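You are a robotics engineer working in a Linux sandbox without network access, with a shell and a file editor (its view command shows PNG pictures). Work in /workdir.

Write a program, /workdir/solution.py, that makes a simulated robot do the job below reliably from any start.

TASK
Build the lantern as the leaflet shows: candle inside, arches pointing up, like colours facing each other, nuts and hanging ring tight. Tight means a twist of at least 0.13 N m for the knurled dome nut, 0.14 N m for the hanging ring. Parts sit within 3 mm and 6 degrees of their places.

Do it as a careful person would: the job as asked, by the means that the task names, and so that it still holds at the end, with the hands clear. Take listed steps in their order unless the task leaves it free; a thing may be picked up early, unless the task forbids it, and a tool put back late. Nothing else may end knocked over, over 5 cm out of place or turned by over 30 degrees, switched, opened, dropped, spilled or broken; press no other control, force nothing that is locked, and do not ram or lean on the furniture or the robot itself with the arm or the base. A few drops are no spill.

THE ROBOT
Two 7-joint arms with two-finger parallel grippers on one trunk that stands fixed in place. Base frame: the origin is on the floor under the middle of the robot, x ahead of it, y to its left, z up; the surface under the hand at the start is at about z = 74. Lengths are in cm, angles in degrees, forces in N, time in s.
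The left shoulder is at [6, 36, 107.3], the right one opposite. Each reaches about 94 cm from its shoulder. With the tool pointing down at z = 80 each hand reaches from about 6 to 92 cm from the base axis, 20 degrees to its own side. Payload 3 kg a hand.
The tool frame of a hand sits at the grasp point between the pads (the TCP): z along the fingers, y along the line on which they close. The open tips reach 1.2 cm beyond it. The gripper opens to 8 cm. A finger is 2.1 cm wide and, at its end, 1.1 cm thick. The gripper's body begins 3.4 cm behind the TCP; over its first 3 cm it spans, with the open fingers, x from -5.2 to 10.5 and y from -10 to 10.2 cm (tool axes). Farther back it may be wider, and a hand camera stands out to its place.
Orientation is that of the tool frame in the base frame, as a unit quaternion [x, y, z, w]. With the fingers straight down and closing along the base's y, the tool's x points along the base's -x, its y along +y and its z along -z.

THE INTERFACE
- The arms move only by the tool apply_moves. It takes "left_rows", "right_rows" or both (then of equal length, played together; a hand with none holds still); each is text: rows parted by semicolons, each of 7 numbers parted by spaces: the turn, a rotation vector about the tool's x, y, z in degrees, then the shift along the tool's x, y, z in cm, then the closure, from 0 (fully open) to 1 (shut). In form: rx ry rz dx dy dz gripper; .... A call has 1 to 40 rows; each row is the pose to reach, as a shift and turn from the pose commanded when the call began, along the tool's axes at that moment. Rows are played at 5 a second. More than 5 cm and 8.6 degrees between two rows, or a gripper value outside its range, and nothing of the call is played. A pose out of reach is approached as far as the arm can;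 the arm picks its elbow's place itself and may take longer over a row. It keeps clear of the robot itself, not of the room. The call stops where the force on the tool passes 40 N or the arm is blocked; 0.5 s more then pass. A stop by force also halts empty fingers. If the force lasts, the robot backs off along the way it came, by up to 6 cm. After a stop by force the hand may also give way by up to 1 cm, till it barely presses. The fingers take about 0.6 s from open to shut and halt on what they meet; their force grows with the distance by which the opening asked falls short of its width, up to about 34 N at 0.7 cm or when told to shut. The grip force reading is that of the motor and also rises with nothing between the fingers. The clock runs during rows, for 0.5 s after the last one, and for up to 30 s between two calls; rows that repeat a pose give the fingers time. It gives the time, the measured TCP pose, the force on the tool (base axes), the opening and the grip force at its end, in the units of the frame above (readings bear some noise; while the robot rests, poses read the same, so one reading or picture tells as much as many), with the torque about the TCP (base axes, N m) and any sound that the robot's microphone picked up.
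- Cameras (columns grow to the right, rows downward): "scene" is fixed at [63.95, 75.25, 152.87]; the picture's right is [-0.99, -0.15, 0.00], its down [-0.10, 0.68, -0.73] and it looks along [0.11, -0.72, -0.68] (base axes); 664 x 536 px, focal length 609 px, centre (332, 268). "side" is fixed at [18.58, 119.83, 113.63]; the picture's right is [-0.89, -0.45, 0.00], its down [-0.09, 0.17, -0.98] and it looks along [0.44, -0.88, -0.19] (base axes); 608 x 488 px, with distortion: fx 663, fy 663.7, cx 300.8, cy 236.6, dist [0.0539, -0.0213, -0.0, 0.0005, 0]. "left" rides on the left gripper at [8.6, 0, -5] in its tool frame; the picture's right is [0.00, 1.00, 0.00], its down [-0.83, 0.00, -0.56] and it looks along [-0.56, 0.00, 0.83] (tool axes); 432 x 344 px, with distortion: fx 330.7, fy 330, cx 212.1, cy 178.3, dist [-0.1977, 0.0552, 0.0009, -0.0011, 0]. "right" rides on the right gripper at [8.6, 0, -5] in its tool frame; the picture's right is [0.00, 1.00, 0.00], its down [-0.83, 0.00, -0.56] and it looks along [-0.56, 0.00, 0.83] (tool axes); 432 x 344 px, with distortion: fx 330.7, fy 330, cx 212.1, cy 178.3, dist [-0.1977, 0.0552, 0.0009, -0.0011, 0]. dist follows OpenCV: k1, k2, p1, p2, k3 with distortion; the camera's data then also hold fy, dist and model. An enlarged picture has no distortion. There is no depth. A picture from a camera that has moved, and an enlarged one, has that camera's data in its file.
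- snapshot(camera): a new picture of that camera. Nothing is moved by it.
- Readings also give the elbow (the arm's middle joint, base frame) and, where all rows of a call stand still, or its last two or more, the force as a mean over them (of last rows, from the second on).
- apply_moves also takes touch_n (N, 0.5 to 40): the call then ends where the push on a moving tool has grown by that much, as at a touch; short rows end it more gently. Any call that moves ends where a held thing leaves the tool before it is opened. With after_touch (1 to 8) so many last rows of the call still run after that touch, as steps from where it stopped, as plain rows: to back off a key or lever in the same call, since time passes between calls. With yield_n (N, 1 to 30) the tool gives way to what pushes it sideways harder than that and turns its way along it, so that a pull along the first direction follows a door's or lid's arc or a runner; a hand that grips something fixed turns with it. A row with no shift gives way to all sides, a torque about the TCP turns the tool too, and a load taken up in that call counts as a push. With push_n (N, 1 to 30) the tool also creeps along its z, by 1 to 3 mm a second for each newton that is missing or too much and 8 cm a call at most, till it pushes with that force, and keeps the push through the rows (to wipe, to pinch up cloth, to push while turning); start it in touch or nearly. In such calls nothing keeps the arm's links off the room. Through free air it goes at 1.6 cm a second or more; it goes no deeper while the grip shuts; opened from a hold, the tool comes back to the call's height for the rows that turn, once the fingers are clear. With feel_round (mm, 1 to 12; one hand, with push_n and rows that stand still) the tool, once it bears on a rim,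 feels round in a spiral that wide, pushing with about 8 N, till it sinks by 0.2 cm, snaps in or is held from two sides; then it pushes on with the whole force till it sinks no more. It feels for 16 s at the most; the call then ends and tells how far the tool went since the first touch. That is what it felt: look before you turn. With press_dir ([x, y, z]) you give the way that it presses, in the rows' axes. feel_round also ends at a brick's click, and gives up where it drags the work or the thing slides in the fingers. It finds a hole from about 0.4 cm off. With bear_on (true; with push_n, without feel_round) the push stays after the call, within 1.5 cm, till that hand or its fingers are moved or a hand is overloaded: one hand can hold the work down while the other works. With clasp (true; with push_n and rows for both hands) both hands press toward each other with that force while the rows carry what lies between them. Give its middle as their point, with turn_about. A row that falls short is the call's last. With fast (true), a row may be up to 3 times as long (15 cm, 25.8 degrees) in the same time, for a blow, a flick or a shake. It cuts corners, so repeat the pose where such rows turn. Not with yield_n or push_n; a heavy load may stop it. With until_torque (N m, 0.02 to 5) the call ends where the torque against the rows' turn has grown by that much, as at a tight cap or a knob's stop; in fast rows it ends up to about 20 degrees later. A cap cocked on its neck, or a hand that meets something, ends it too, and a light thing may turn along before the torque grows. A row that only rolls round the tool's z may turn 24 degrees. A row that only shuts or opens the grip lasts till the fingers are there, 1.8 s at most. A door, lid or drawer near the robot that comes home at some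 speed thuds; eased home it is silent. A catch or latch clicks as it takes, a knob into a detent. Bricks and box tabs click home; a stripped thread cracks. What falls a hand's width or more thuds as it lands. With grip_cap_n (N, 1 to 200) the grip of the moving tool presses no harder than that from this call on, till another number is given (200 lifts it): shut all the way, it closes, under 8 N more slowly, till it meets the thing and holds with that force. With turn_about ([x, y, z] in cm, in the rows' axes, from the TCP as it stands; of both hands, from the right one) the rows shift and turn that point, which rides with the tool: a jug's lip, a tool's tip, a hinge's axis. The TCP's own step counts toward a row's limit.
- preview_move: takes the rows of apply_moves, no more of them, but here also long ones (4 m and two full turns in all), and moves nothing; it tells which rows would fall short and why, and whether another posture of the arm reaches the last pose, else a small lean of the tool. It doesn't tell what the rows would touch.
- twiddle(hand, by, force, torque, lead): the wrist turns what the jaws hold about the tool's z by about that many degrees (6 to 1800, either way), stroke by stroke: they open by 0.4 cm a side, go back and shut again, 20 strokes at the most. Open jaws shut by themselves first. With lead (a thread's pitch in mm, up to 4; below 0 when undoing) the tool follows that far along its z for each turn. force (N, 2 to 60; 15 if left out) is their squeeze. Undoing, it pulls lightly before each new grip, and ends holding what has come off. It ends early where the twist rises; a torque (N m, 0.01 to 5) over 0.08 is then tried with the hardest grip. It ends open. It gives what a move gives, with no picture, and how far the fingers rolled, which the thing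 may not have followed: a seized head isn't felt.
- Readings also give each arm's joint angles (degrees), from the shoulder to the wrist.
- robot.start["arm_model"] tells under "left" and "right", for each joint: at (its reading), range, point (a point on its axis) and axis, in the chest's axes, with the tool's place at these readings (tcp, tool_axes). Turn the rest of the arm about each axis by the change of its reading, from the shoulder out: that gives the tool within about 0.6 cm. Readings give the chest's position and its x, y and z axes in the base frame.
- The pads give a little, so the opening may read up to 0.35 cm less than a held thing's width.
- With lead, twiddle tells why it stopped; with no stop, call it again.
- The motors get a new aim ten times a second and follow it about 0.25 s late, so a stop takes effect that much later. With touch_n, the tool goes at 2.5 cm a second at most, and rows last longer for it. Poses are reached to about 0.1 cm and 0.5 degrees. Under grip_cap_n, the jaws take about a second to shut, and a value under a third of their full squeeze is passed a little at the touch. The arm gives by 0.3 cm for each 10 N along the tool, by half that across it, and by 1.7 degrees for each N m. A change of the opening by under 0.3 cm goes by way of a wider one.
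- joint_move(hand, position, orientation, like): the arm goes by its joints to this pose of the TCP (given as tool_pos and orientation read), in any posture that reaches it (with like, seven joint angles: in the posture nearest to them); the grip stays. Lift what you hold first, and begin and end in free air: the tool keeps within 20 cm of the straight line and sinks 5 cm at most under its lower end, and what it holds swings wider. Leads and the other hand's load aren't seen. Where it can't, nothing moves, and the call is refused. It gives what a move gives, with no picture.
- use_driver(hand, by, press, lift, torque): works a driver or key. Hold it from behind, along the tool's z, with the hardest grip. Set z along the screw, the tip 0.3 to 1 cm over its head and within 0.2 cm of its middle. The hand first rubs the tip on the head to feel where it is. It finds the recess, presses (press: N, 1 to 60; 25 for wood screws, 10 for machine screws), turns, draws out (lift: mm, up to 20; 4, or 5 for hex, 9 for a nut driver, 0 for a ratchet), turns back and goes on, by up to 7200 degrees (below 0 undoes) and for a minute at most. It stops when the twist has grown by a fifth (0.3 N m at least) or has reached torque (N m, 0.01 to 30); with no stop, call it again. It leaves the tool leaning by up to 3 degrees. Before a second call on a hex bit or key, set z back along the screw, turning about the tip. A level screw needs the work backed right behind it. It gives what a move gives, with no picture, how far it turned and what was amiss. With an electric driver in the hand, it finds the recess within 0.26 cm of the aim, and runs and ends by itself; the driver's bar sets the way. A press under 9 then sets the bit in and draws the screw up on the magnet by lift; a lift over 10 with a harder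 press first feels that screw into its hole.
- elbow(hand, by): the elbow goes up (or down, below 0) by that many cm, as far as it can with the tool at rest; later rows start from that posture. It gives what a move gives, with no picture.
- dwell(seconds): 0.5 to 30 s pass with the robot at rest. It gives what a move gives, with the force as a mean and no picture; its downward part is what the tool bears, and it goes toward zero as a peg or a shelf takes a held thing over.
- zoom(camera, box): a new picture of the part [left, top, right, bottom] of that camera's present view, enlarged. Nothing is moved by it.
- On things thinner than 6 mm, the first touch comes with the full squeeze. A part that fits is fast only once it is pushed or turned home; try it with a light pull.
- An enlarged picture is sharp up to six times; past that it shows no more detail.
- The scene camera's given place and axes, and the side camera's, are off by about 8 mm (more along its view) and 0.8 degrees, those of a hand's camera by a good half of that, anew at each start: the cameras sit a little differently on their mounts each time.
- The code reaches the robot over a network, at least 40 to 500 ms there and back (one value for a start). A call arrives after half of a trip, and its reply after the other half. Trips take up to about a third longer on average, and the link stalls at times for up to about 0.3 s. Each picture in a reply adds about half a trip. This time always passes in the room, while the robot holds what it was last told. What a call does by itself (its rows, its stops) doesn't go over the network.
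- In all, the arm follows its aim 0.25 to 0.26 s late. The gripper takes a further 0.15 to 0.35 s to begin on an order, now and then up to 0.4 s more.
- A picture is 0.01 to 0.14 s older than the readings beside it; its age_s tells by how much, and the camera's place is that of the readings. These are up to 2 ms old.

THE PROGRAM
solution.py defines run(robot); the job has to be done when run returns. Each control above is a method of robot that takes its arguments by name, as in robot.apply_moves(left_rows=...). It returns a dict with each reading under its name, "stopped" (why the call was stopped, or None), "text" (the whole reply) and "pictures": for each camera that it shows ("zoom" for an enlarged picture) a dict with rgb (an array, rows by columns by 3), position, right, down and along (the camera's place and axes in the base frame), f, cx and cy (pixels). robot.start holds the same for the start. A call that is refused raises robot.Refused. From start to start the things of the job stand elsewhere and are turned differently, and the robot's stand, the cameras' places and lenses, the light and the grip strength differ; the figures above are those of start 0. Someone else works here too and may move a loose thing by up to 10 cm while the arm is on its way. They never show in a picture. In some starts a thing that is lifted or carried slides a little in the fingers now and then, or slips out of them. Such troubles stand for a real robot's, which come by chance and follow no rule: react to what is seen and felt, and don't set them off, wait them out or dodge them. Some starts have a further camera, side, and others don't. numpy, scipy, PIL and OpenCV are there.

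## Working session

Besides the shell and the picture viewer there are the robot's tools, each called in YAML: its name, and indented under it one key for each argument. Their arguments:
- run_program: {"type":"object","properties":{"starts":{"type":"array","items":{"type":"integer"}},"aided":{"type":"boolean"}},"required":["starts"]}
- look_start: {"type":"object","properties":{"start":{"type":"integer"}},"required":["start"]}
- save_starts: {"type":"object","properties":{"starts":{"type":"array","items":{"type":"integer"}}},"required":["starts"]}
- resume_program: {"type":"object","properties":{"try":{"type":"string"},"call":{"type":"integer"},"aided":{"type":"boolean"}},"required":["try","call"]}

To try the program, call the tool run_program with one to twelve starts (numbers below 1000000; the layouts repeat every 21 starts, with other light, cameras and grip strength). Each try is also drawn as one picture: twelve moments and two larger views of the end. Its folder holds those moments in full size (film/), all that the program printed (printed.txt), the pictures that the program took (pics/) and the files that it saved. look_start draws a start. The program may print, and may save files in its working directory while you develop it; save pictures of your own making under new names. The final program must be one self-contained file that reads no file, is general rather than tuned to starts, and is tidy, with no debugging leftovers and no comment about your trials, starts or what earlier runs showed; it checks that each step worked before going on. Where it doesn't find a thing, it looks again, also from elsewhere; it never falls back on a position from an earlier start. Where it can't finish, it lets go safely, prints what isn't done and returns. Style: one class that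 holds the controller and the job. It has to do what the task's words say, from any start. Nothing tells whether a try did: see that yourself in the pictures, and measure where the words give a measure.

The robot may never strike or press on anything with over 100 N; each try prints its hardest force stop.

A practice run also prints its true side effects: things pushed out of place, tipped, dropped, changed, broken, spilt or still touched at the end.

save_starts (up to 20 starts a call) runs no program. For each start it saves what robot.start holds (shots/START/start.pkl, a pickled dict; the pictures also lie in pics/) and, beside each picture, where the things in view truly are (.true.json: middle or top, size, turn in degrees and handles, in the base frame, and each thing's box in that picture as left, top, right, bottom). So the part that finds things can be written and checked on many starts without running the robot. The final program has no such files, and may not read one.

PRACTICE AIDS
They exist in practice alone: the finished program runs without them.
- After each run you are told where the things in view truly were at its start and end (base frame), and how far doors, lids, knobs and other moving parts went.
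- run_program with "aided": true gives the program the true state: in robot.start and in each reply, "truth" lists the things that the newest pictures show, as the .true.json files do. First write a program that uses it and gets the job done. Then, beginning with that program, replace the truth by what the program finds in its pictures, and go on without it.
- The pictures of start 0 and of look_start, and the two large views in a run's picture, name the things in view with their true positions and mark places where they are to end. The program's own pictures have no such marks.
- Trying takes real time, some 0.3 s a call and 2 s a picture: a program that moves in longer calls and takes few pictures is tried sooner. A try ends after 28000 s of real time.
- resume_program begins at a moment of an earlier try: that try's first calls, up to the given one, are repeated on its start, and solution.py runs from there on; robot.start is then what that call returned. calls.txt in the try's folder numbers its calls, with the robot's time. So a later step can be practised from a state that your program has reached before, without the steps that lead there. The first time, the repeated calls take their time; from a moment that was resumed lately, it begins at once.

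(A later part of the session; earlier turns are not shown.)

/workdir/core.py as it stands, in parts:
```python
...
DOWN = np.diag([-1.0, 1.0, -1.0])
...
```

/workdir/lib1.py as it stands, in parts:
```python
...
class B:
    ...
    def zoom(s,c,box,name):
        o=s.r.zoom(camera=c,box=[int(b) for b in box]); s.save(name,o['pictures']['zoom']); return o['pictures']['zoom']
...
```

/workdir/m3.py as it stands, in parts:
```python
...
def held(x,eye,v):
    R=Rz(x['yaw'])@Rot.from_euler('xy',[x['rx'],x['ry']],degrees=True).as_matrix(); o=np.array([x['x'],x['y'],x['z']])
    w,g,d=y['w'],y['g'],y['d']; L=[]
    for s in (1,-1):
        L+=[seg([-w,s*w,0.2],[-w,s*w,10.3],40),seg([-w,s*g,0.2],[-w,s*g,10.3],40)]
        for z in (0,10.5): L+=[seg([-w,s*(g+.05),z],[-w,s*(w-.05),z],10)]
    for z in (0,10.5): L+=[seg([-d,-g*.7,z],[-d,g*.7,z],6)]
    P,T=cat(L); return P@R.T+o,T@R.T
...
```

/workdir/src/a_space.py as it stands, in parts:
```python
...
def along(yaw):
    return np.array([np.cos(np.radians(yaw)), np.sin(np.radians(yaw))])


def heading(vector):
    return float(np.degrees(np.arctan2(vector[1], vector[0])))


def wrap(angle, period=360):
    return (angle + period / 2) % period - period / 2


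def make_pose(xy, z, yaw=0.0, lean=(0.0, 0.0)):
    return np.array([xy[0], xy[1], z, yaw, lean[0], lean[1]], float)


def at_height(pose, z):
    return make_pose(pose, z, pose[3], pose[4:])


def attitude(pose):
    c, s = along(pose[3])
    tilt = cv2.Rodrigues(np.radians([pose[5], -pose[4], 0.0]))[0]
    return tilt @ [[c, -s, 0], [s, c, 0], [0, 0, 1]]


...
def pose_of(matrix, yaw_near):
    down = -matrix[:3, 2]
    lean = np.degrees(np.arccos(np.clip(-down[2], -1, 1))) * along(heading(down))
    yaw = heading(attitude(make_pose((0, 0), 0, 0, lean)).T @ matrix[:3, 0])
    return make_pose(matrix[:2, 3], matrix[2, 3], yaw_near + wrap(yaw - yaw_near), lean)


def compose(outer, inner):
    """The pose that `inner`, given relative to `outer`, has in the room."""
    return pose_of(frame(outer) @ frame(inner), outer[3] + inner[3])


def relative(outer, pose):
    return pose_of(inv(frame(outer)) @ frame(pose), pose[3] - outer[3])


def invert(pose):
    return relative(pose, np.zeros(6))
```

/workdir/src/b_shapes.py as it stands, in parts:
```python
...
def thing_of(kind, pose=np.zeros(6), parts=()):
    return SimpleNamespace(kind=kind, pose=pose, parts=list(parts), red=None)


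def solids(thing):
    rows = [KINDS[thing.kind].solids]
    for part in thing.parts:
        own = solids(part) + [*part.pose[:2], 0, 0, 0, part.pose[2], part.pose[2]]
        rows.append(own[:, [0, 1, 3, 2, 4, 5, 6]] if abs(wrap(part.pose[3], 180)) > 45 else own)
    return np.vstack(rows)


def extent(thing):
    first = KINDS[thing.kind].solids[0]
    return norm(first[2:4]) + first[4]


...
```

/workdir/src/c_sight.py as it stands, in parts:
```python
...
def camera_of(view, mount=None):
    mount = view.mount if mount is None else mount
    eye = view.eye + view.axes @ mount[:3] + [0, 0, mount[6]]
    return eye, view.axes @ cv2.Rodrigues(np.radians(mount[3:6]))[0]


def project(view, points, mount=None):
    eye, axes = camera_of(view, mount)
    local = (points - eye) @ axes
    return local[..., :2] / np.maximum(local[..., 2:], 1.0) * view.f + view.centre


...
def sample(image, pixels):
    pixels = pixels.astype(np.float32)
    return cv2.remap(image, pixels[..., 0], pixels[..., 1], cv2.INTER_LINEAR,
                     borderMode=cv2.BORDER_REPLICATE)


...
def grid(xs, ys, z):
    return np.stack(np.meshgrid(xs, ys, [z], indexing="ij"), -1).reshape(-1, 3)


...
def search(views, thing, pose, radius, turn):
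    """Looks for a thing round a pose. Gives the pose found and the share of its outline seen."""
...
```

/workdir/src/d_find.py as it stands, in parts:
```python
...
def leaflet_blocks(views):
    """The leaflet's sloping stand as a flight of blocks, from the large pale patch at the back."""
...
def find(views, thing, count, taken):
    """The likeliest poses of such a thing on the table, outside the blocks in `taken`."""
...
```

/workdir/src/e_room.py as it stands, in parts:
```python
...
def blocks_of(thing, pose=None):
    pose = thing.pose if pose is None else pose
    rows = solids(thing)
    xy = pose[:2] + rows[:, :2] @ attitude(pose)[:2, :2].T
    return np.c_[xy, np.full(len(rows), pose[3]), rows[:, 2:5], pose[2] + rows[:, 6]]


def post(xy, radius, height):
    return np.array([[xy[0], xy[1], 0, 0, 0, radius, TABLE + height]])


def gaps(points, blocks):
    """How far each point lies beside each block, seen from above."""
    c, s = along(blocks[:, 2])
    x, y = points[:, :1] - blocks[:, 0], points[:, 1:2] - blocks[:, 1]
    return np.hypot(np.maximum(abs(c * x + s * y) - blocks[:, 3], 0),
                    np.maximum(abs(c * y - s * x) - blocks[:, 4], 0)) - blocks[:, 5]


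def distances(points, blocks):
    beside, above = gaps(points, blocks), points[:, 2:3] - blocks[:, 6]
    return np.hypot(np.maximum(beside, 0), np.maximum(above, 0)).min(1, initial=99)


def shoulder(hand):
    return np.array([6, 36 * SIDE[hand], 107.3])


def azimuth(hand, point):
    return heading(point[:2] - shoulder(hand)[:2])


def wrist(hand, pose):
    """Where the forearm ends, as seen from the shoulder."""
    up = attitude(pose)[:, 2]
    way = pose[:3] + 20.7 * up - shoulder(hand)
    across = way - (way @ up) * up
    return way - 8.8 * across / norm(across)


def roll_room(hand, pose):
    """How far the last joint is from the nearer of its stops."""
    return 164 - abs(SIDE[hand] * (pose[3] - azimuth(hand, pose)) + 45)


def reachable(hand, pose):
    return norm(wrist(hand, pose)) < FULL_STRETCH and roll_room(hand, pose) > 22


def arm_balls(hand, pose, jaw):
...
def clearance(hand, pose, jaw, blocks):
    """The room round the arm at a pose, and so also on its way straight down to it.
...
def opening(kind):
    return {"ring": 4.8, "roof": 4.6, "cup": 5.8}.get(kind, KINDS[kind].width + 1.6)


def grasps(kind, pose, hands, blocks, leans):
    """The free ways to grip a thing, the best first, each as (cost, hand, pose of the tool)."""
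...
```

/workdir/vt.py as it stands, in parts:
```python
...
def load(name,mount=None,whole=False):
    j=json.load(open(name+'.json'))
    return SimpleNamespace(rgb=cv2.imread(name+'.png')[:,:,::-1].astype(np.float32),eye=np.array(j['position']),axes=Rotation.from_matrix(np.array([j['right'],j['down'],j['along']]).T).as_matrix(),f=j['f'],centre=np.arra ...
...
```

```bash
cd /workdir; cat > src/f_motion.py <<'E'
# ---------------------------------------------------------------- the controller and the job

CAMERA, SIGHT = np.array([8.6, 0, -5]), np.array([-0.5615, 0, 0.8275])  # in the tool's axes
LEANS = (0, 8, 16, 24, 32, 40, 46)
LOOSE = ("cup", "candle", "nut", "ring", "roof")
FITTER = {"pillar": ["right"], "panel": ["left"], "nut": ["right"]}  # else either hand


class LanternBuilder:
    """Any step that goes wrong raises RuntimeError; `insist` then looks round and tries again."""

    def __init__(self, robot):
        self.robot = robot
        self.now = dict(robot.start)
        self.aim = {hand: self.measured(hand) for hand in SIDE}
        self.jaw = {hand: 8.0 for hand in SIDE}
        self.mount = {hand: np.zeros(7) for hand in SIDE}
        self.leaflet = np.zeros((0, 7))
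        self.base = thing_of("base")
        self.holder = {
            "pillar": thing_of("pillar board", parts=self.full_holder("pillar")),
            "panel": thing_of("panel rack", parts=self.full_holder("panel"))}
        self.loose = []  # the things that stand on the bare table
        self.left_over = {"cup": 1, "candle": 1, "nut": 4, "ring": 1, "roof": 1}
        self.held = None  # the thing in a hand; its pose is relative to the tool
        self.hand = "left"  # the hand at work
        self.red_tint = None

    @staticmethod
    def full_holder(kind):
        if kind == "pillar":
            return [thing_of(kind, make_pose((x, 0), 1.4)) for x in PEGS]
        return [thing_of(kind, make_pose((0, y), 0.8)) for y in SLOTS]

    # ------------------------------------------------------------ moving

    def measured(self, hand=None):
        hand = hand or self.hand
        matrix = np.eye(4)
        matrix[:3, 3] = self.now[hand + "_tool_pos"]
        matrix[:3, :3] = Rotation.from_quat(self.now[hand + "_orientation"]).as_matrix() @ DOWN
        roll = SIDE[hand] * self.now[hand + "_joint angles"][6]
        return pose_of(matrix, azimuth(hand, matrix[:3, 3]) + roll)

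    def play(self, steps, **options):
        """Plays (pose, opening) steps. Tells whether the hand got through them unstopped."""
        hand, start = self.hand, self.aim[self.hand]
        axes = attitude(start) @ DOWN
        rows = [[*Rotation.from_matrix(axes.T @ attitude(pose) @ DOWN).as_rotvec(degrees=True),
                 *(axes.T @ (pose[:3] - start[:3])), 1 - jaw / 8] for pose, jaw in steps]
        text = "; ".join(" ".join("%.4f" % value for value in row) for row in rows)
        self.now.update(self.robot.apply_moves(**{hand + "_rows": text}, **options))
        through = not self.now["stopped"] and "out of reach" not in self.now["text"]
        self.jaw[hand] = steps[-1][1]
        self.aim[hand] = steps[-1][0].copy() if through and "push_n" not in options else self.measured()
        if self.held and self.jaw[hand] == 0 and not self.gripping(self.held.kind):
            kind, self.held = self.held.kind, None
            raise RuntimeError("the %s slipped out of the fingers" % kind)
        return through

    def move(self, *poses, jaw=None, step=4.5, rest=0, **options):
        jaw = self.jaw[self.hand] if jaw is None else jaw
        path = [self.aim[self.hand]]
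        for end in poses:
            start = path[-1]
            count = max(1, norm(end[:3] - start[:3]) / step, norm(end[3:] - start[3:]) / 8)
            path += list(np.linspace(start, end, int(np.ceil(count)) + 1)[1:])
        steps = [(pose, jaw) for pose in path[1:] + path[-1:] * rest]
        size = 40 if np.ptp([pose[3] for pose in path]) < 170 else 20
        return all(self.play(steps[k:k + size], **options) for k in range(0, len(steps), size))

    def lower(self, z, step=0.5, touch=4):
        """Goes straight down to a height. Tells whether it got there without touching."""
        return self.move(at_height(self.aim[self.hand], z), step=step, touch_n=touch)

    def set_jaw(self, jaw, squeeze=200):
        self.play([(self.aim[self.hand], jaw)] * 2, grip_cap_n=squeeze)

    def gripping(self, kind):
        least = 0.12 if kind in ("panel", "rod", "ring") else 0.7 * KINDS[kind].width
        return least < self.now[self.hand + "_width"] < opening(kind) - 0.7

    def safe_height(self, *poses):
        """A height of the tool at which hand and load pass over everything."""
        tallest = blocks_of(self.base)[:, 6].max(initial=TABLE + ROD_TIP)
        hang = -self.held.pose[2] + 0.3 if self.held else 0
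        for pose in poses:
            balls = arm_balls(self.hand, pose, 0)
            hang = max(hang, pose[2] - (balls[:, 2] - balls[:, 3]).min())
        return tallest + hang + 1.3

    def rise(self):
        start = self.aim[self.hand]
        if start[2] < self.safe_height(start) - 0.1:
            if not self.move(at_height(start, self.safe_height(start)), step=3):
                raise RuntimeError("the hand was stopped on its way up")

    def travel(self, pose, jaw=None):
        """Goes up, across, and down to a pose in free air."""
        start = self.aim[self.hand]
        height = self.safe_height(start, pose)
        path = [at_height(end, height) for end in (start, pose) if end[2] < height - 0.1]
        if not self.move(*path, pose, jaw=jaw, rest=3):
            raise RuntimeError("the hand was stopped on its way")

    def use(self, hand):
        """Makes a hand the one at work, once the other is out of its way."""
        if hand != self.hand:
            self.park()
            self.hand = hand

    def park(self):
        self.travel(make_pose((50, 42 * SIDE[self.hand]), 108), jaw=8)

    def settle(self, pose):
        """Takes out what the arm misses a pose by, as seen at the foot of what it holds."""
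        foot = self.held.pose if self.held else np.zeros(6)
        for turn in range(5):
            actual = self.measured()
            miss = (compose(pose, foot) - compose(actual, foot))[:3]
            askew = norm(pose[3:] - actual[3:]) > 0.5 and turn < 2
            if norm(miss[:2]) < 0.03 and abs(miss[2]) < 0.08 and not askew:
                break
            self.aim[self.hand] = actual if askew else pose - np.r_[miss, 0, 0, 0]
            self.move(pose, rest=1)
        self.aim[self.hand] = pose.copy()

E
cat > src/g_look.py <<'E'
    # ------------------------------------------------------------ looking

    def blocks(self, apart_from=None):
        things = [self.base, *self.holder.values(), *self.loose]
        rows = np.vstack([self.leaflet] + [blocks_of(thing) for thing in things])
        return rows if apart_from is None else rows[norm(rows[:, :2] - apart_from[:2], axis=1) > 1]

    def picture(self, point, size):
        """A view from where the hand stands, enlarged to `size` cm round a point."""
        for _ in range(3):
            before = self.measured()
            x, y, z = (point[:3] - before[:3]) @ attitude(before) @ DOWN - CAMERA
            depth = SIGHT[0] * x + SIGHT[2] * z
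            ray = np.array([y, SIGHT[0] * z - SIGHT[2] * x]) / depth
            half = np.clip(165 * size / depth, 36, 216) * np.array([1, 344 / 432])
            middle = [214, 175] + 330 * ray * (1 - 0.17 * min(1, ray @ ray))
            middle = np.clip(middle, half, [432, 344] - half)
            box = [int(round(value)) for value in (*(middle - half), *(middle + half))]
            self.now.update(self.robot.zoom(camera=self.hand, box=box))
            if norm(self.measured()[:3] - before[:3]) < 0.06:
                break
        shot = self.now["pictures"]["zoom"]
        axes = np.array([shot["right"], shot["down"], shot["along"]], float).T
        return SimpleNamespace(
            rgb=np.asarray(shot["rgb"], np.float32), eye=np.array(shot["position"], float),
            axes=Rotation.from_matrix(axes).as_matrix(), f=shot["f"], fields={}, whole=False,
            centre=np.array([shot["cx"], shot["cy"]]), mount=self.mount[self.hand])

    def look(self, point, size, yaw, distance=0, unhindered=False):
        """A view of a point from above all things, with the hand's yaw as near to `yaw` as can be."""
        hand, blocks = self.hand, self.blocks(point)
        middle = azimuth(hand, point) - 45 * SIDE[hand]
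        for turn, out in sorted(product(range(-180, 180, 15), range(0, 50, 6)),
                                key=lambda option: abs(option[0]) + 0.7 * option[1]):
            pose = make_pose(point, TABLE + 20, middle + wrap(yaw + turn - middle),
                             out * along(azimuth(hand, point)))
            ray, offset = (attitude(pose) @ DOWN @ v for v in (SIGHT, CAMERA))
            if ray[2] > -0.65:
                continue
            length = max(distance, (self.safe_height(pose) + offset[2] - point[2]) / -ray[2])
            pose[:3] = point[:3] - length * ray - offset
            sight = point[:3] - np.arange(2, length, 0.5)[:, None] * ray
            if (reachable(hand, pose) and clearance(hand, pose, 8, self.leaflet) > 1.5
                    and not (unhindered and distances(sight, blocks).min() < 1.2)):
                self.travel(pose, jaw=None if self.held else 8)
                return self.picture(point, size)
        raise RuntimeError("there is no place to look from")

    def overview(self, x, y):
        """A view of the table from straight above."""
        pose = make_pose((0, 0), 0, -180 * SIDE[self.hand], (34, 0))
        pose[:3] = [x, y * SIDE[self.hand], TABLE + 50] - attitude(pose) @ DOWN @ CAMERA
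        self.travel(pose, jaw=8)
        return self.picture(np.array([x, y * SIDE[self.hand], TABLE]), 999)

    def calibrate(self, x, y):
        """Finds out how the hand's camera sits, from views of the base. Gives the overview."""
        hand = self.hand
        self.mount[hand] = np.zeros(7)
        views = [self.overview(x, y)]
        self.leaflet = leaflet_blocks(views)
        found = find(views, self.base, 3, self.leaflet)
        if not found:
            raise RuntimeError("the base is not to be seen")
        poses = [max((search(views, self.base, pose, 0.6, 4) for _, pose in found),
                     key=lambda result: result[1] - abs(result[0][1]) / 100)[0]]
        self.base.pose = poses[0]
        for turn, aside, distance in ((-160, 5, 26), (-80, -5, 31), (0, 5, 31), (80, -5, 26)):
            yaw = azimuth(hand, poses[0]) + SIDE[hand] * turn
            point = np.append(poses[0][:2] + aside * along(yaw + 90), TABLE + 5)
            views.append(self.look(point, 999, yaw, distance))
            poses.append(search(views[-1:], self.base, poses[0], 2.4, 6)[0])
        corners = np.array([[*rod, z] for rod in RODS for z in (PLATE, 6)])

        def misfit(values):
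            pose = make_pose(values, TABLE, values[2])
            return np.concatenate([5 * values[3:]] + [
                (project(view, corners @ attitude(pose).T + pose[:3], np.append(values[3:], 0))
                 - project(view, corners @ attitude(own).T + own[:3])).ravel()
                for view, own in zip(views, poses)])

        values = least_squares(misfit, np.r_[poses[0][[0, 1, 3]], np.zeros(6)]).x
        self.mount[hand][:6] = values[3:]
        self.base.pose, seen, self.mount[hand][:] = fit(
            views, self.base, make_pose(values, TABLE, values[2]), [1, 1, 0, 5, 0, 0], 0.35, True)
        if seen < 0.7:
            raise RuntimeError("the views of the base do not agree")
        return views[0]

    def survey(self, views):
        """Finds all things that are not yet part of the lantern, and the lantern itself."""
        self.leaflet = taken = leaflet_blocks(views)
        self.loose = []
        missing = []
        wanted = [(self.base, 1), (thing_of("roof"), self.left_over["roof"])]
        wanted += [(holder, 1) for holder in self.holder.values()]
        wanted += [(thing_of(kind), self.left_over[kind]) for kind in ("cup", "candle", "nut", "ring")]
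        for model, count in wanted:
            found = find(views, model, count, taken) if count else []
            missing += [model.kind] * (count - len(found))
            for _, pose in found:
                thing = thing_of(model.kind) if model.kind in LOOSE else model
                if KINDS[thing.kind].period:
                    pose[3] = thing.pose[3] + wrap(pose[3] - thing.pose[3], KINDS[thing.kind].period)
                thing.pose = pose
                self.loose += [thing] * (thing.kind in LOOSE)
                taken = np.vstack([taken, blocks_of(thing)])
        return missing

    def locate(self, thing, pose, yaws, least=0.5):
        """Measures from close by where a thing stands that should be near a pose."""
        height = solids(thing)[:, 6].max()
        point = pose[:3] + [0, 0, max(height / 2, height - 2)]
        views = [self.look(point, 2 * extent(thing) + 7, yaw, unhindered=True) for yaw in yaws]
        turn = 90 if thing.kind == "ring" else 10 * bool(KINDS[thing.kind].period)
        for view in views:
            view.whole = thing.kind != "pillar"
        pose, seen = search(views, thing, pose, 1.5, turn)
        if seen < least:
            raise RuntimeError("the %s is not where it was" % thing.kind)
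        return pose

    def check_holder(self, kind):
        """Looks along a rack: where it stands, which of its places are filled, in which colour."""
        holder = self.holder[kind]
        yaw = holder.pose[3] + 90 * (kind == "panel")
        yaw = self.measured()[3] + wrap(yaw - self.measured()[3], 180) if kind == "panel" else 0
        views = [self.look(holder.pose[:3] + [0, 0, 7], 30, yaw, 32)]
        holder.pose, seen = search(views, holder, holder.pose, 2.4, 8)
        if seen < 0.4:
            raise RuntimeError("the %s is not where it was" % holder.kind)
        holder.parts, tints = [], []
        for part in self.full_holder(kind):
            pose, seen = search(views, part, compose(holder.pose, part.pose), 0.3, 3)
            if seen > 0.55:
                part.pose = relative(holder.pose, pose)
                holder.parts.append(part)
                pane = grid(np.linspace(-1, 1, 7), [0], 0) + grid([0], [0], 7.0)
                red, green, _ = sample(views[0].rgb, project(
                    views[0], pane @ attitude(pose).T + pose[:3])[None])[0].mean(0)
                tints.append(np.log(red / green))
        if kind == "panel":
            if self.red_tint is None and len(tints) < 4:
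                raise RuntimeError("not all four panels are to be seen")
            self.red_tint = np.median(tints) if self.red_tint is None else self.red_tint
            for part, tint in zip(holder.parts, tints):
                part.red = tint > self.red_tint

    def measure_lantern(self):
        """Measures the lantern's place from two sides, and that of its pillars. Gives the views."""
        base, yaw = self.base, self.aim[self.hand][3]
        middle = azimuth(self.hand, base.pose) - 45 * SIDE[self.hand]
        yaw = np.clip(yaw, middle - 120, middle + 120)
        point = base.pose[:3] + [0, 0, 7]
        views = [self.look(point, 27, turned, 27) for turned in (yaw, yaw + np.copysign(90, middle - yaw))]
        pose, seen = search(views, base, base.pose, 2.4, 15)
        if seen < 0.55:
            raise RuntimeError("the lantern is not where it was")
        base.pose = pose
        return views

    def shows(self, views, part, radius=0.3):
        """Measures a part of the lantern anew. Tells whether it is there, within its play."""
        expected = compose(self.base.pose, part.pose)
        pose, seen = search(views, part, expected, radius, 8 * bool(KINDS[part.kind].period))
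        if seen < 0.5 or norm(pose[:2] - expected[:2]) > radius:
            return False
        part.pose = relative(self.base.pose, pose)
        return True

    def inspect_held(self):
        """Measures how the held thing sits in the fingers."""
        thing, tool = self.held, self.measured()
        height = solids(thing)[:, 6].max()
        view = self.picture(compose(tool, thing.pose)[:3] + [0, 0, 0.6 * height], 1.5 * extent(thing) + height + 2)
        eye, axes = camera_of(view)
        view.eye, view.axes = (eye - tool[:3]) @ attitude(tool), attitude(tool).T @ axes
        view.mount, view.whole = np.zeros(7), True
        spread = [0.1, 0.03, 0.3, 0.5 * bool(KINDS[thing.kind].period), 2, 0.3]
        if thing.kind == "roof":
            spread = [0.2, 0.1, 0.3, 5, 2, 2]
        pose, seen, _ = fit([view], thing, thing.pose, spread, 0.3)
        if seen > 0.45:
            thing.pose = pose

E
cat > src/h_handle.py <<'E'
    # ------------------------------------------------------------ picking up and putting down

    def placing(self, hand, thing, offset, target, blocks):
        """The best of the like-looking poses of a target for a thing held at `offset`, or None."""
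        period, between_rods = KINDS[thing.kind].period, target[2] > TABLE + 1
        if between_rods and thing.kind in ("cup", "candle", "nut"):
            turns = offset[3] + np.arange(0, 360, 180 if thing.kind == "nut" else 90)
        else:
            turns = np.arange(0, 360, period if between_rods and thing.kind != "ring" else 15)
        options = []
        for turn in turns:
            pose = target + [0, 0, 0, turn, 0, 0]
            tool = self.tool_for(hand, pose, offset)
            if reachable(hand, tool) and reachable(hand, at_height(tool, TABLE + 25)):
                room = clearance(hand, tool, opening(thing.kind), blocks)
                if room > 0.7 or (between_rods and thing.kind in ("cup", "candle")):
                    ease = min(room, 2) + roll_room(hand, tool) / 40 - max(0, norm(wrist(hand, tool)) - 69)
                    options.append((ease, pose))
        return max(options, key=lambda option: option[0])[1] if options else None

    @staticmethod
    def tool_for(hand, pose, offset):
        """Where the tool must be for a thing held at `offset` to be at a pose."""
        tool = compose(pose, invert(offset))
        middle = azimuth(hand, tool) - 45 * SIDE[hand]
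        tool[3] = middle + wrap(tool[3] - middle)
        return tool

    def plan(self, thing, pose, target, hands, leans):
        """A hand and a grasp with which a thing gets from a pose to a target, or None."""
        around = self.blocks(pose)
        there = around[norm(around[:, :2] - target[:2], axis=1) > 1]
        for _, hand, tool in grasps(thing.kind, pose, hands, around, leans)[:12]:
            if self.placing(hand, thing, relative(tool, pose), target, there) is not None:
                return hand, tool
        return None

    def pick(self, thing, pose, target, hands, leans):
        """Looks at a thing from close by, grips it, and lifts it clear of all others."""
        plan = self.plan(thing, pose, target, hands, leans)
        if plan:
            self.use(plan[0])
            yaw, middle = plan[1][3], azimuth(self.hand, pose) - 45 * SIDE[self.hand]
            yaws = [yaw + np.copysign(80, middle - yaw), yaw] if thing.kind in LOOSE else [yaw]
            pose = self.locate(thing, pose, yaws)
            plan = self.plan(thing, pose, target, [self.hand], leans)
        if not plan:
            raise RuntimeError("there is no way to grip the %s" % thing.kind)
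        self.grip(thing.kind, plan[1])
        offset = relative(self.measured(), pose)
        offset[[1, 5]] = 0  # the fingers centre it and set it square
        if thing.kind in ("pillar", "panel", "ring"):
            offset[3] -= wrap(offset[3], 90)
        self.held = thing_of(thing.kind, offset)
        self.loose = [other for other in self.loose if other is not thing]
        for holder in self.holder.values():
            holder.parts = [part for part in holder.parts if part is not thing]
        self.rise()

    def grip(self, kind, tool):
        self.travel(at_height(tool, self.safe_height(tool)), jaw=opening(kind))
        free = self.lower(tool[2] + 3.0, step=2) if self.aim[self.hand][2] > tool[2] + 3.5 else True
        self.settle(at_height(tool, self.aim[self.hand][2]))
        if not (free and self.lower(tool[2])):
            raise RuntimeError("the hand met something on its way to the %s" % kind)
        self.settle(tool)
        self.set_jaw(0, KINDS[kind].squeeze)
        if not self.gripping(kind):
            self.set_jaw(opening(kind))
            raise RuntimeError("the fingers missed the %s" % kind)

    def foot(self):
        return compose(self.measured(), self.held.pose)

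    def hover(self, target, above):
        """Brings the held thing over a target. Gives the tool's pose for it to be at the target."""
        pose = self.placing(self.hand, self.held, self.held.pose, target, self.blocks(target))
        if pose is None:
            raise RuntimeError("the %s cannot be brought to its place" % self.held.kind)
        tool = self.tool_for(self.hand, pose, self.held.pose)
        self.travel(at_height(tool, max(self.safe_height(tool), tool[2] + above)))
        self.inspect_held()
        tool = self.tool_for(self.hand, pose, self.held.pose)
        self.move(at_height(tool, self.aim[self.hand][2]))
        if self.aim[self.hand][2] > tool[2] + above + 0.1 and not self.lower(tool[2] + above, 1.5):
            raise RuntimeError("the %s met something on its way down" % self.held.kind)
        self.settle(at_height(tool, tool[2] + above))
        return tool

    def let_go(self):
        """Opens and leaves upwards. Gives the thing, with its pose in the room."""
        thing, pose, self.held = self.held, self.foot(), None
        self.set_jaw(opening(thing.kind))
        self.rise()
        return thing_of(thing.kind, make_pose(pose, pose[2], pose[3]))

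    def put_down(self, spot):
        tool = self.hover(spot, 1.0)
        self.lower(tool[2] - 0.8, 0.1, 2.5)
        thing = self.let_go()
        thing.pose[2] = TABLE
        self.loose.append(thing)

    # ------------------------------------------------------------ making room

    @staticmethod
    def lantern_room(kind, base):
        """The room that the lantern will take at a pose by the time a kind is needed."""
        if kind in ("cup", "candle"):
            return np.vstack([post(base, 6.2, ROD_TIP), post(base, 8.2, PLATE)])
        return np.vstack([post(base, 8.2, 14.5), post(base, 1.5, STUD_TIP)])

    def blocks_but_base(self, thing):
        rows = self.blocks(thing.pose)
        return rows[norm(rows[:, :2] - self.base.pose[:2], axis=1) > 6.5]

    def handy(self, thing, pose, base):
        """Whether a thing at a pose can be gripped from straight above when it is needed."""
        blocks = np.vstack([self.blocks_but_base(thing), self.lantern_room(thing.kind, base)])
        kind = "nut" if thing.kind == "ring" else thing.kind
        shifts = [0.8 * along(azimuth(hand, pose)) for hand in SIDE]
        return any(grasps(thing.kind, pose + np.r_[shift, 0, 0, 0, 0], [hand], blocks, [0])
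                   for hand, shift in zip(SIDE, shifts) if hand in FITTER.get(thing.kind, SIDE))

    def spots(self, thing, base, keep_free):
        """Free places on the table where a thing is handy, the nearest first."""
        places = grid(np.arange(59, 80, 2.0), np.arange(-44, 45, 2.0), TABLE)
        blocks = np.vstack([self.blocks(thing.pose), keep_free, post(base, 11, 0)])
        places = places[gaps(places, blocks).min(1) > extent(thing) + 3]
        for place in sorted(places, key=lambda place: norm(place[:2] - thing.pose[:2])):
            spot = make_pose(place, TABLE, heading(place[:2] - base[:2]))
            if self.handy(thing, spot, base):
                yield spot

    def relocate(self, thing, base, keep_free=np.zeros((0, 7))):
        """Moves a loose thing to where it is handy, with a leaning hand if need be."""
        for _, spot in zip(range(25), self.spots(thing, base, keep_free)):
            if self.plan(thing, thing.pose, spot, SIDE, LEANS):
                self.pick(thing, thing.pose, spot, SIDE, LEANS)
                return self.put_down(spot)
        raise RuntimeError("the %s cannot be brought within easy reach" % thing.kind)

    @staticmethod
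    def within_reach(base, spare):
        rods = [compose(base, make_pose(rod, 0))[:2] for rod in RODS]
        return (max(norm(rod - shoulder("right")[:2]) for rod in rods) < 78.3 - spare
                and norm(base[:2] - shoulder("left")[:2]) < 74.2 - spare and base[0] > 62 + spare)

    def drags(self):
        """Ways to pull the base by one rod to within easy reach: (rod, its end, poses on the way).
        The base swings in behind the rod like a trailer."""
        for rod, slant in product(RODS, range(-45, 46, 15)):
            start = compose(self.base.pose, make_pose(rod, 0))
            way = along(self.base.pose[3] + heading(rod) + slant)
            poses, behind = [self.base.pose], slant
            for length in range(1, 22):
                behind -= 0.75 * np.degrees(np.sin(np.radians(behind)) / norm(rod))
                yaw = self.base.pose[3] + slant - behind
                end = start[:2] + length * way
                poses = poses + [make_pose(end - norm(rod) * along(yaw + heading(rod)), TABLE, yaw)]
                if length % 2 and self.within_reach(poses[-1], 1.0):
                    yield start, end, poses

    def choose_drag(self):
        """The drag for which the least has to be moved, and the things to be moved before it."""
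        fixed = np.vstack([self.leaflet] + [blocks_of(holder) for holder in self.holder.values()])
        movable = [bool(grasps(thing.kind, thing.pose, SIDE, self.blocks(thing.pose), LEANS))
                   for thing in self.loose]
        options = []
        for start, end, poses in self.drags():
            path = np.array(poses)
            swept = np.vstack([blocks_of(thing_of("base"), pose)[:1] for pose in poses[2:] or poses])
            first = [gaps(thing.pose[None], swept).min() < extent(thing) + 1.3 for thing in self.loose]
            near = sum(norm(thing.pose[:2] - path[-1, :2]) < 14 for thing in self.loose)
            if gaps(path[-1:], fixed).min() > 10.5 and all(np.array(movable) | ~np.array(first)):
                options.append((len(poses) + 8 * sum(first) + 4 * near, start, end, poses, first, swept))
        for _, start, end, poses, first, swept in sorted(options, key=lambda option: option[0])[:60]:
            early = []
            for thing, free, in_the_way in zip(self.loose, movable, first):
                blocks = np.vstack([self.blocks_but_base(thing), self.lantern_room("cup", poses[-1])])
                if in_the_way or not (grasps(thing.kind, thing.pose, SIDE, blocks, [0])
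                                      or grasps(thing.kind, thing.pose, SIDE, blocks, LEANS)):
                    early.append(thing)
                    if not free:
                        break
            else:
                return start, end, poses[-1], swept, early
        raise RuntimeError("there is no room to pull the base nearer")

    def place_base(self):
        """Pulls the base to where both hands reach it from straight above."""
        for _ in range(3):
            if self.within_reach(self.base.pose, 0):
                return
            start, end, final, swept, early = self.choose_drag()
            for thing in early:
                self.relocate(thing, final, swept)
            self.use("right")
            before = self.base.pose
            self.measure_lantern()
            if norm(self.base.pose[:2] - before[:2]) > 1:
                continue
            start = compose(self.base.pose, relative(before, start))
            self.drag(start, end)
            self.base.pose = final
            self.measure_lantern()
        if not self.within_reach(self.base.pose, 0):
            raise RuntimeError("the base stays out of reach")

    def drag(self, rod, end):
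        options = grasps("rod", rod, ["right"], self.blocks(rod), LEANS[:4])
        if not options:
            raise RuntimeError("there is no way to grip the base")
        tool = options[0][2]
        self.grip("rod", tool)
        lifted = at_height(tool, tool[2] + 0.2)
        self.move(lifted, make_pose(end, lifted[2], tool[3], tool[4:]), step=0.4, touch_n=15)
        self.move(at_height(self.aim[self.hand], tool[2]))
        self.set_jaw(opening("rod"))
        self.rise()

    def make_handy(self):
        """Moves nuts and ring that would be hard to get at once the lantern stands."""
        for thing in [thing for thing in self.loose if thing.kind in ("nut", "ring")]:
            if not self.handy(thing, thing.pose, self.base.pose):
                self.relocate(thing, self.base.pose)

E
cat > p1.py <<'E'
from vt import *
W=pickle.load(open('found.pkl','rb'))
class R: pass
for n in (map(int,sys.argv[1:]) if sys.argv[1:] else range(21)):
    t0=time.time(); r=R(); r.start=pickle.load(open('shots/%d/start.pkl'%n,'rb')); b=LanternBuilder(r); things,b.leaflet=W[n]
    b.base=things[0]; b.holder={'pillar':things[2],'panel':things[3]}; b.loose=[things[1]]+things[4:]; s=[]
    def pick(thing,pose,target,hands,leans):
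        h,tool=b.plan(thing,pose,target,hands,leans); s.append('%s(%s%d>%d,%d)'%(thing.kind,h[0],norm(tool[4:]),*target[:2])); thing.pose=target
    b.pick=pick; b.put_down=lambda spot:None
    try:
        if not b.within_reach(b.base.pose,0):
            st,end,final,swept,early=b.choose_drag()
            for t in early: b.relocate(t,final,swept)
            s.append('DRAG%s%s'%(np.round(final[:2]),'' if grasps('rod',st,['right'],b.blocks(st),LEANS[:4]) else 'NOGRIP')); b.base.pose=final
        for k in ('cup','candle'):
            t=[t for t in b.loose if t.kind==k][0]; tg=at_height(b.base.pose,80)
            if not b.plan(t,t.pose,tg,SIDE,[0]): b.relocate(t,b.base.pose); assert b.plan(t,t.pose,tg,SIDE,[0])
            b.loose=[x for x in b.loose if x is not t]
        b.make_handy()
        for k in ('pillar','panel'):
            H=b.holder[k]; o=''
            for i in range(4):
                rel=make_pose(RODS[i],1.6) if k=='pillar' else make_pose(4.2*along(90*(2*i+i//2)),1.6,90*(2*i+i//2)+90)
                t=H.parts[-1]; p=b.plan(t,compose(H.pose,t.pose),compose(b.base.pose,rel),FITTER[k],LEANS[:5]); o+=' %d'%norm(p[1][4:]) if p else ' X'
                H.parts=H.parts[:-1]; b.base.parts.append(thing_of(k,rel))
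            s.append(k[:3]+o)
        t=b.loose[0]; s.append('' if b.plan(t,t.pose,at_height(b.base.pose,86.1),SIDE,[0]) else 'NOROOF'); b.loose.pop(0); b.base.parts.append(thing_of('roof',make_pose((0,0),12.1)))
        for i,t in enumerate([t for t in b.loose if t.kind=='nut']): s.append('' if b.plan(t,t.pose,compose(b.base.pose,make_pose(RODS[i],13,heading(RODS[i]))),['right'],[0]) else 'NONUT')
        t=[t for t in b.loose if t.kind=='ring'][0]; s.append('' if b.plan(t,t.pose,at_height(b.base.pose,90.8),SIDE,[0]) else 'NORING')
    except RuntimeError as e: s.append('FAIL '+str(e))
    print(n,*[x for x in s if x],'%.0fs'%(time.time()-t0))
E
timeout 560 python3 -u p1.py
```

```text
0 FAIL there is no room to pull the base nearer 19s
1 cup(l0>63,24) candle(r0>71,-10) DRAG[63.  7.] nut(r0>69,-8) ring(l24>79,12) pil 0 8 8 16 pan 0 0 0 0 8s
2 cup(l0>65,20) nut(l16>69,-12) DRAG[66.  3.] candle(l15>77,16) ring(l24>79,12) pil 7 8 16 X pan 0 0 0 0 8s
3 cup(l0>63,-12) DRAG[66.  4.] candle(l16>79,12) nut(r8>77,-6) ring(l16>69,-12) pil 24 8 0 0 pan 0 0 0 0 6s
4 nut(r0>63,-18) nut(r0>75,-34) nut(r0>63,14) DRAG[68. -3.] ring(l24>79,10) pil 16 8 0 0 pan 0 0 0 0 9s
5 FAIL there is no room to pull the base nearer 12s
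6 nut(r0>63,-18) nut(l0>61,16) ring(l0>71,18) DRAG[68.  1.] cup(l8>59,22) nut(r0>59,-12) pil 0 0 0 0 pan 0 0 0 0 9s
7 nut(l0>67,12) DRAG[65. -6.] nut(r0>63,-22) nut(r0>77,-24) ring(l24>79,10) pil 8 7 8 8 pan 0 0 0 0 10s
8 candle(l0>71,18) DRAG[67.  3.] nut(r0>73,-16) nut(r0>69,-12) nut(r0>63,-12) pil 0 0 0 0 pan 0 0 0 0 7s
9 candle(l0>65,18) DRAG[67.  3.] cup(l8>59,22) ring(l8>63,18) pil 24 15 0 0 pan 0 0 0 0 7s
10 DRAG[67.  1.] cup(l8>61,16) candle(l8>79,12) nut(r0>71,-14) nut(r0>59,-20) ring(l0>79,16) pil 0 0 0 0 pan 0 0 0 0 9s
11 DRAG[65.  3.] nut(r16>73,-20) nut(r0>59,-12) ring(l7>79,12) pil 16 8 8 0 pan 0 0 0 0 6s
12 FAIL there is no room to pull the base nearer 21s
13 DRAG[66.  2.] candle(l16>75,16) nut(r0>65,-14) ring(l8>79,14) pil 0 0 0 0 pan 0 0 0 8 4sTraceback (most recent call last):
  File "/workdir/p1.py", line 17, in <module>
    if not b.plan(t,t.pose,tg,SIDE,[0]): b.relocate(t,b.base.pose); assert b.plan(t,t.pose,tg,SIDE,[0])
                                                                           ~~~~~~^^^^^^^^^^^^^^^^^^^^^^
AssertionError
```

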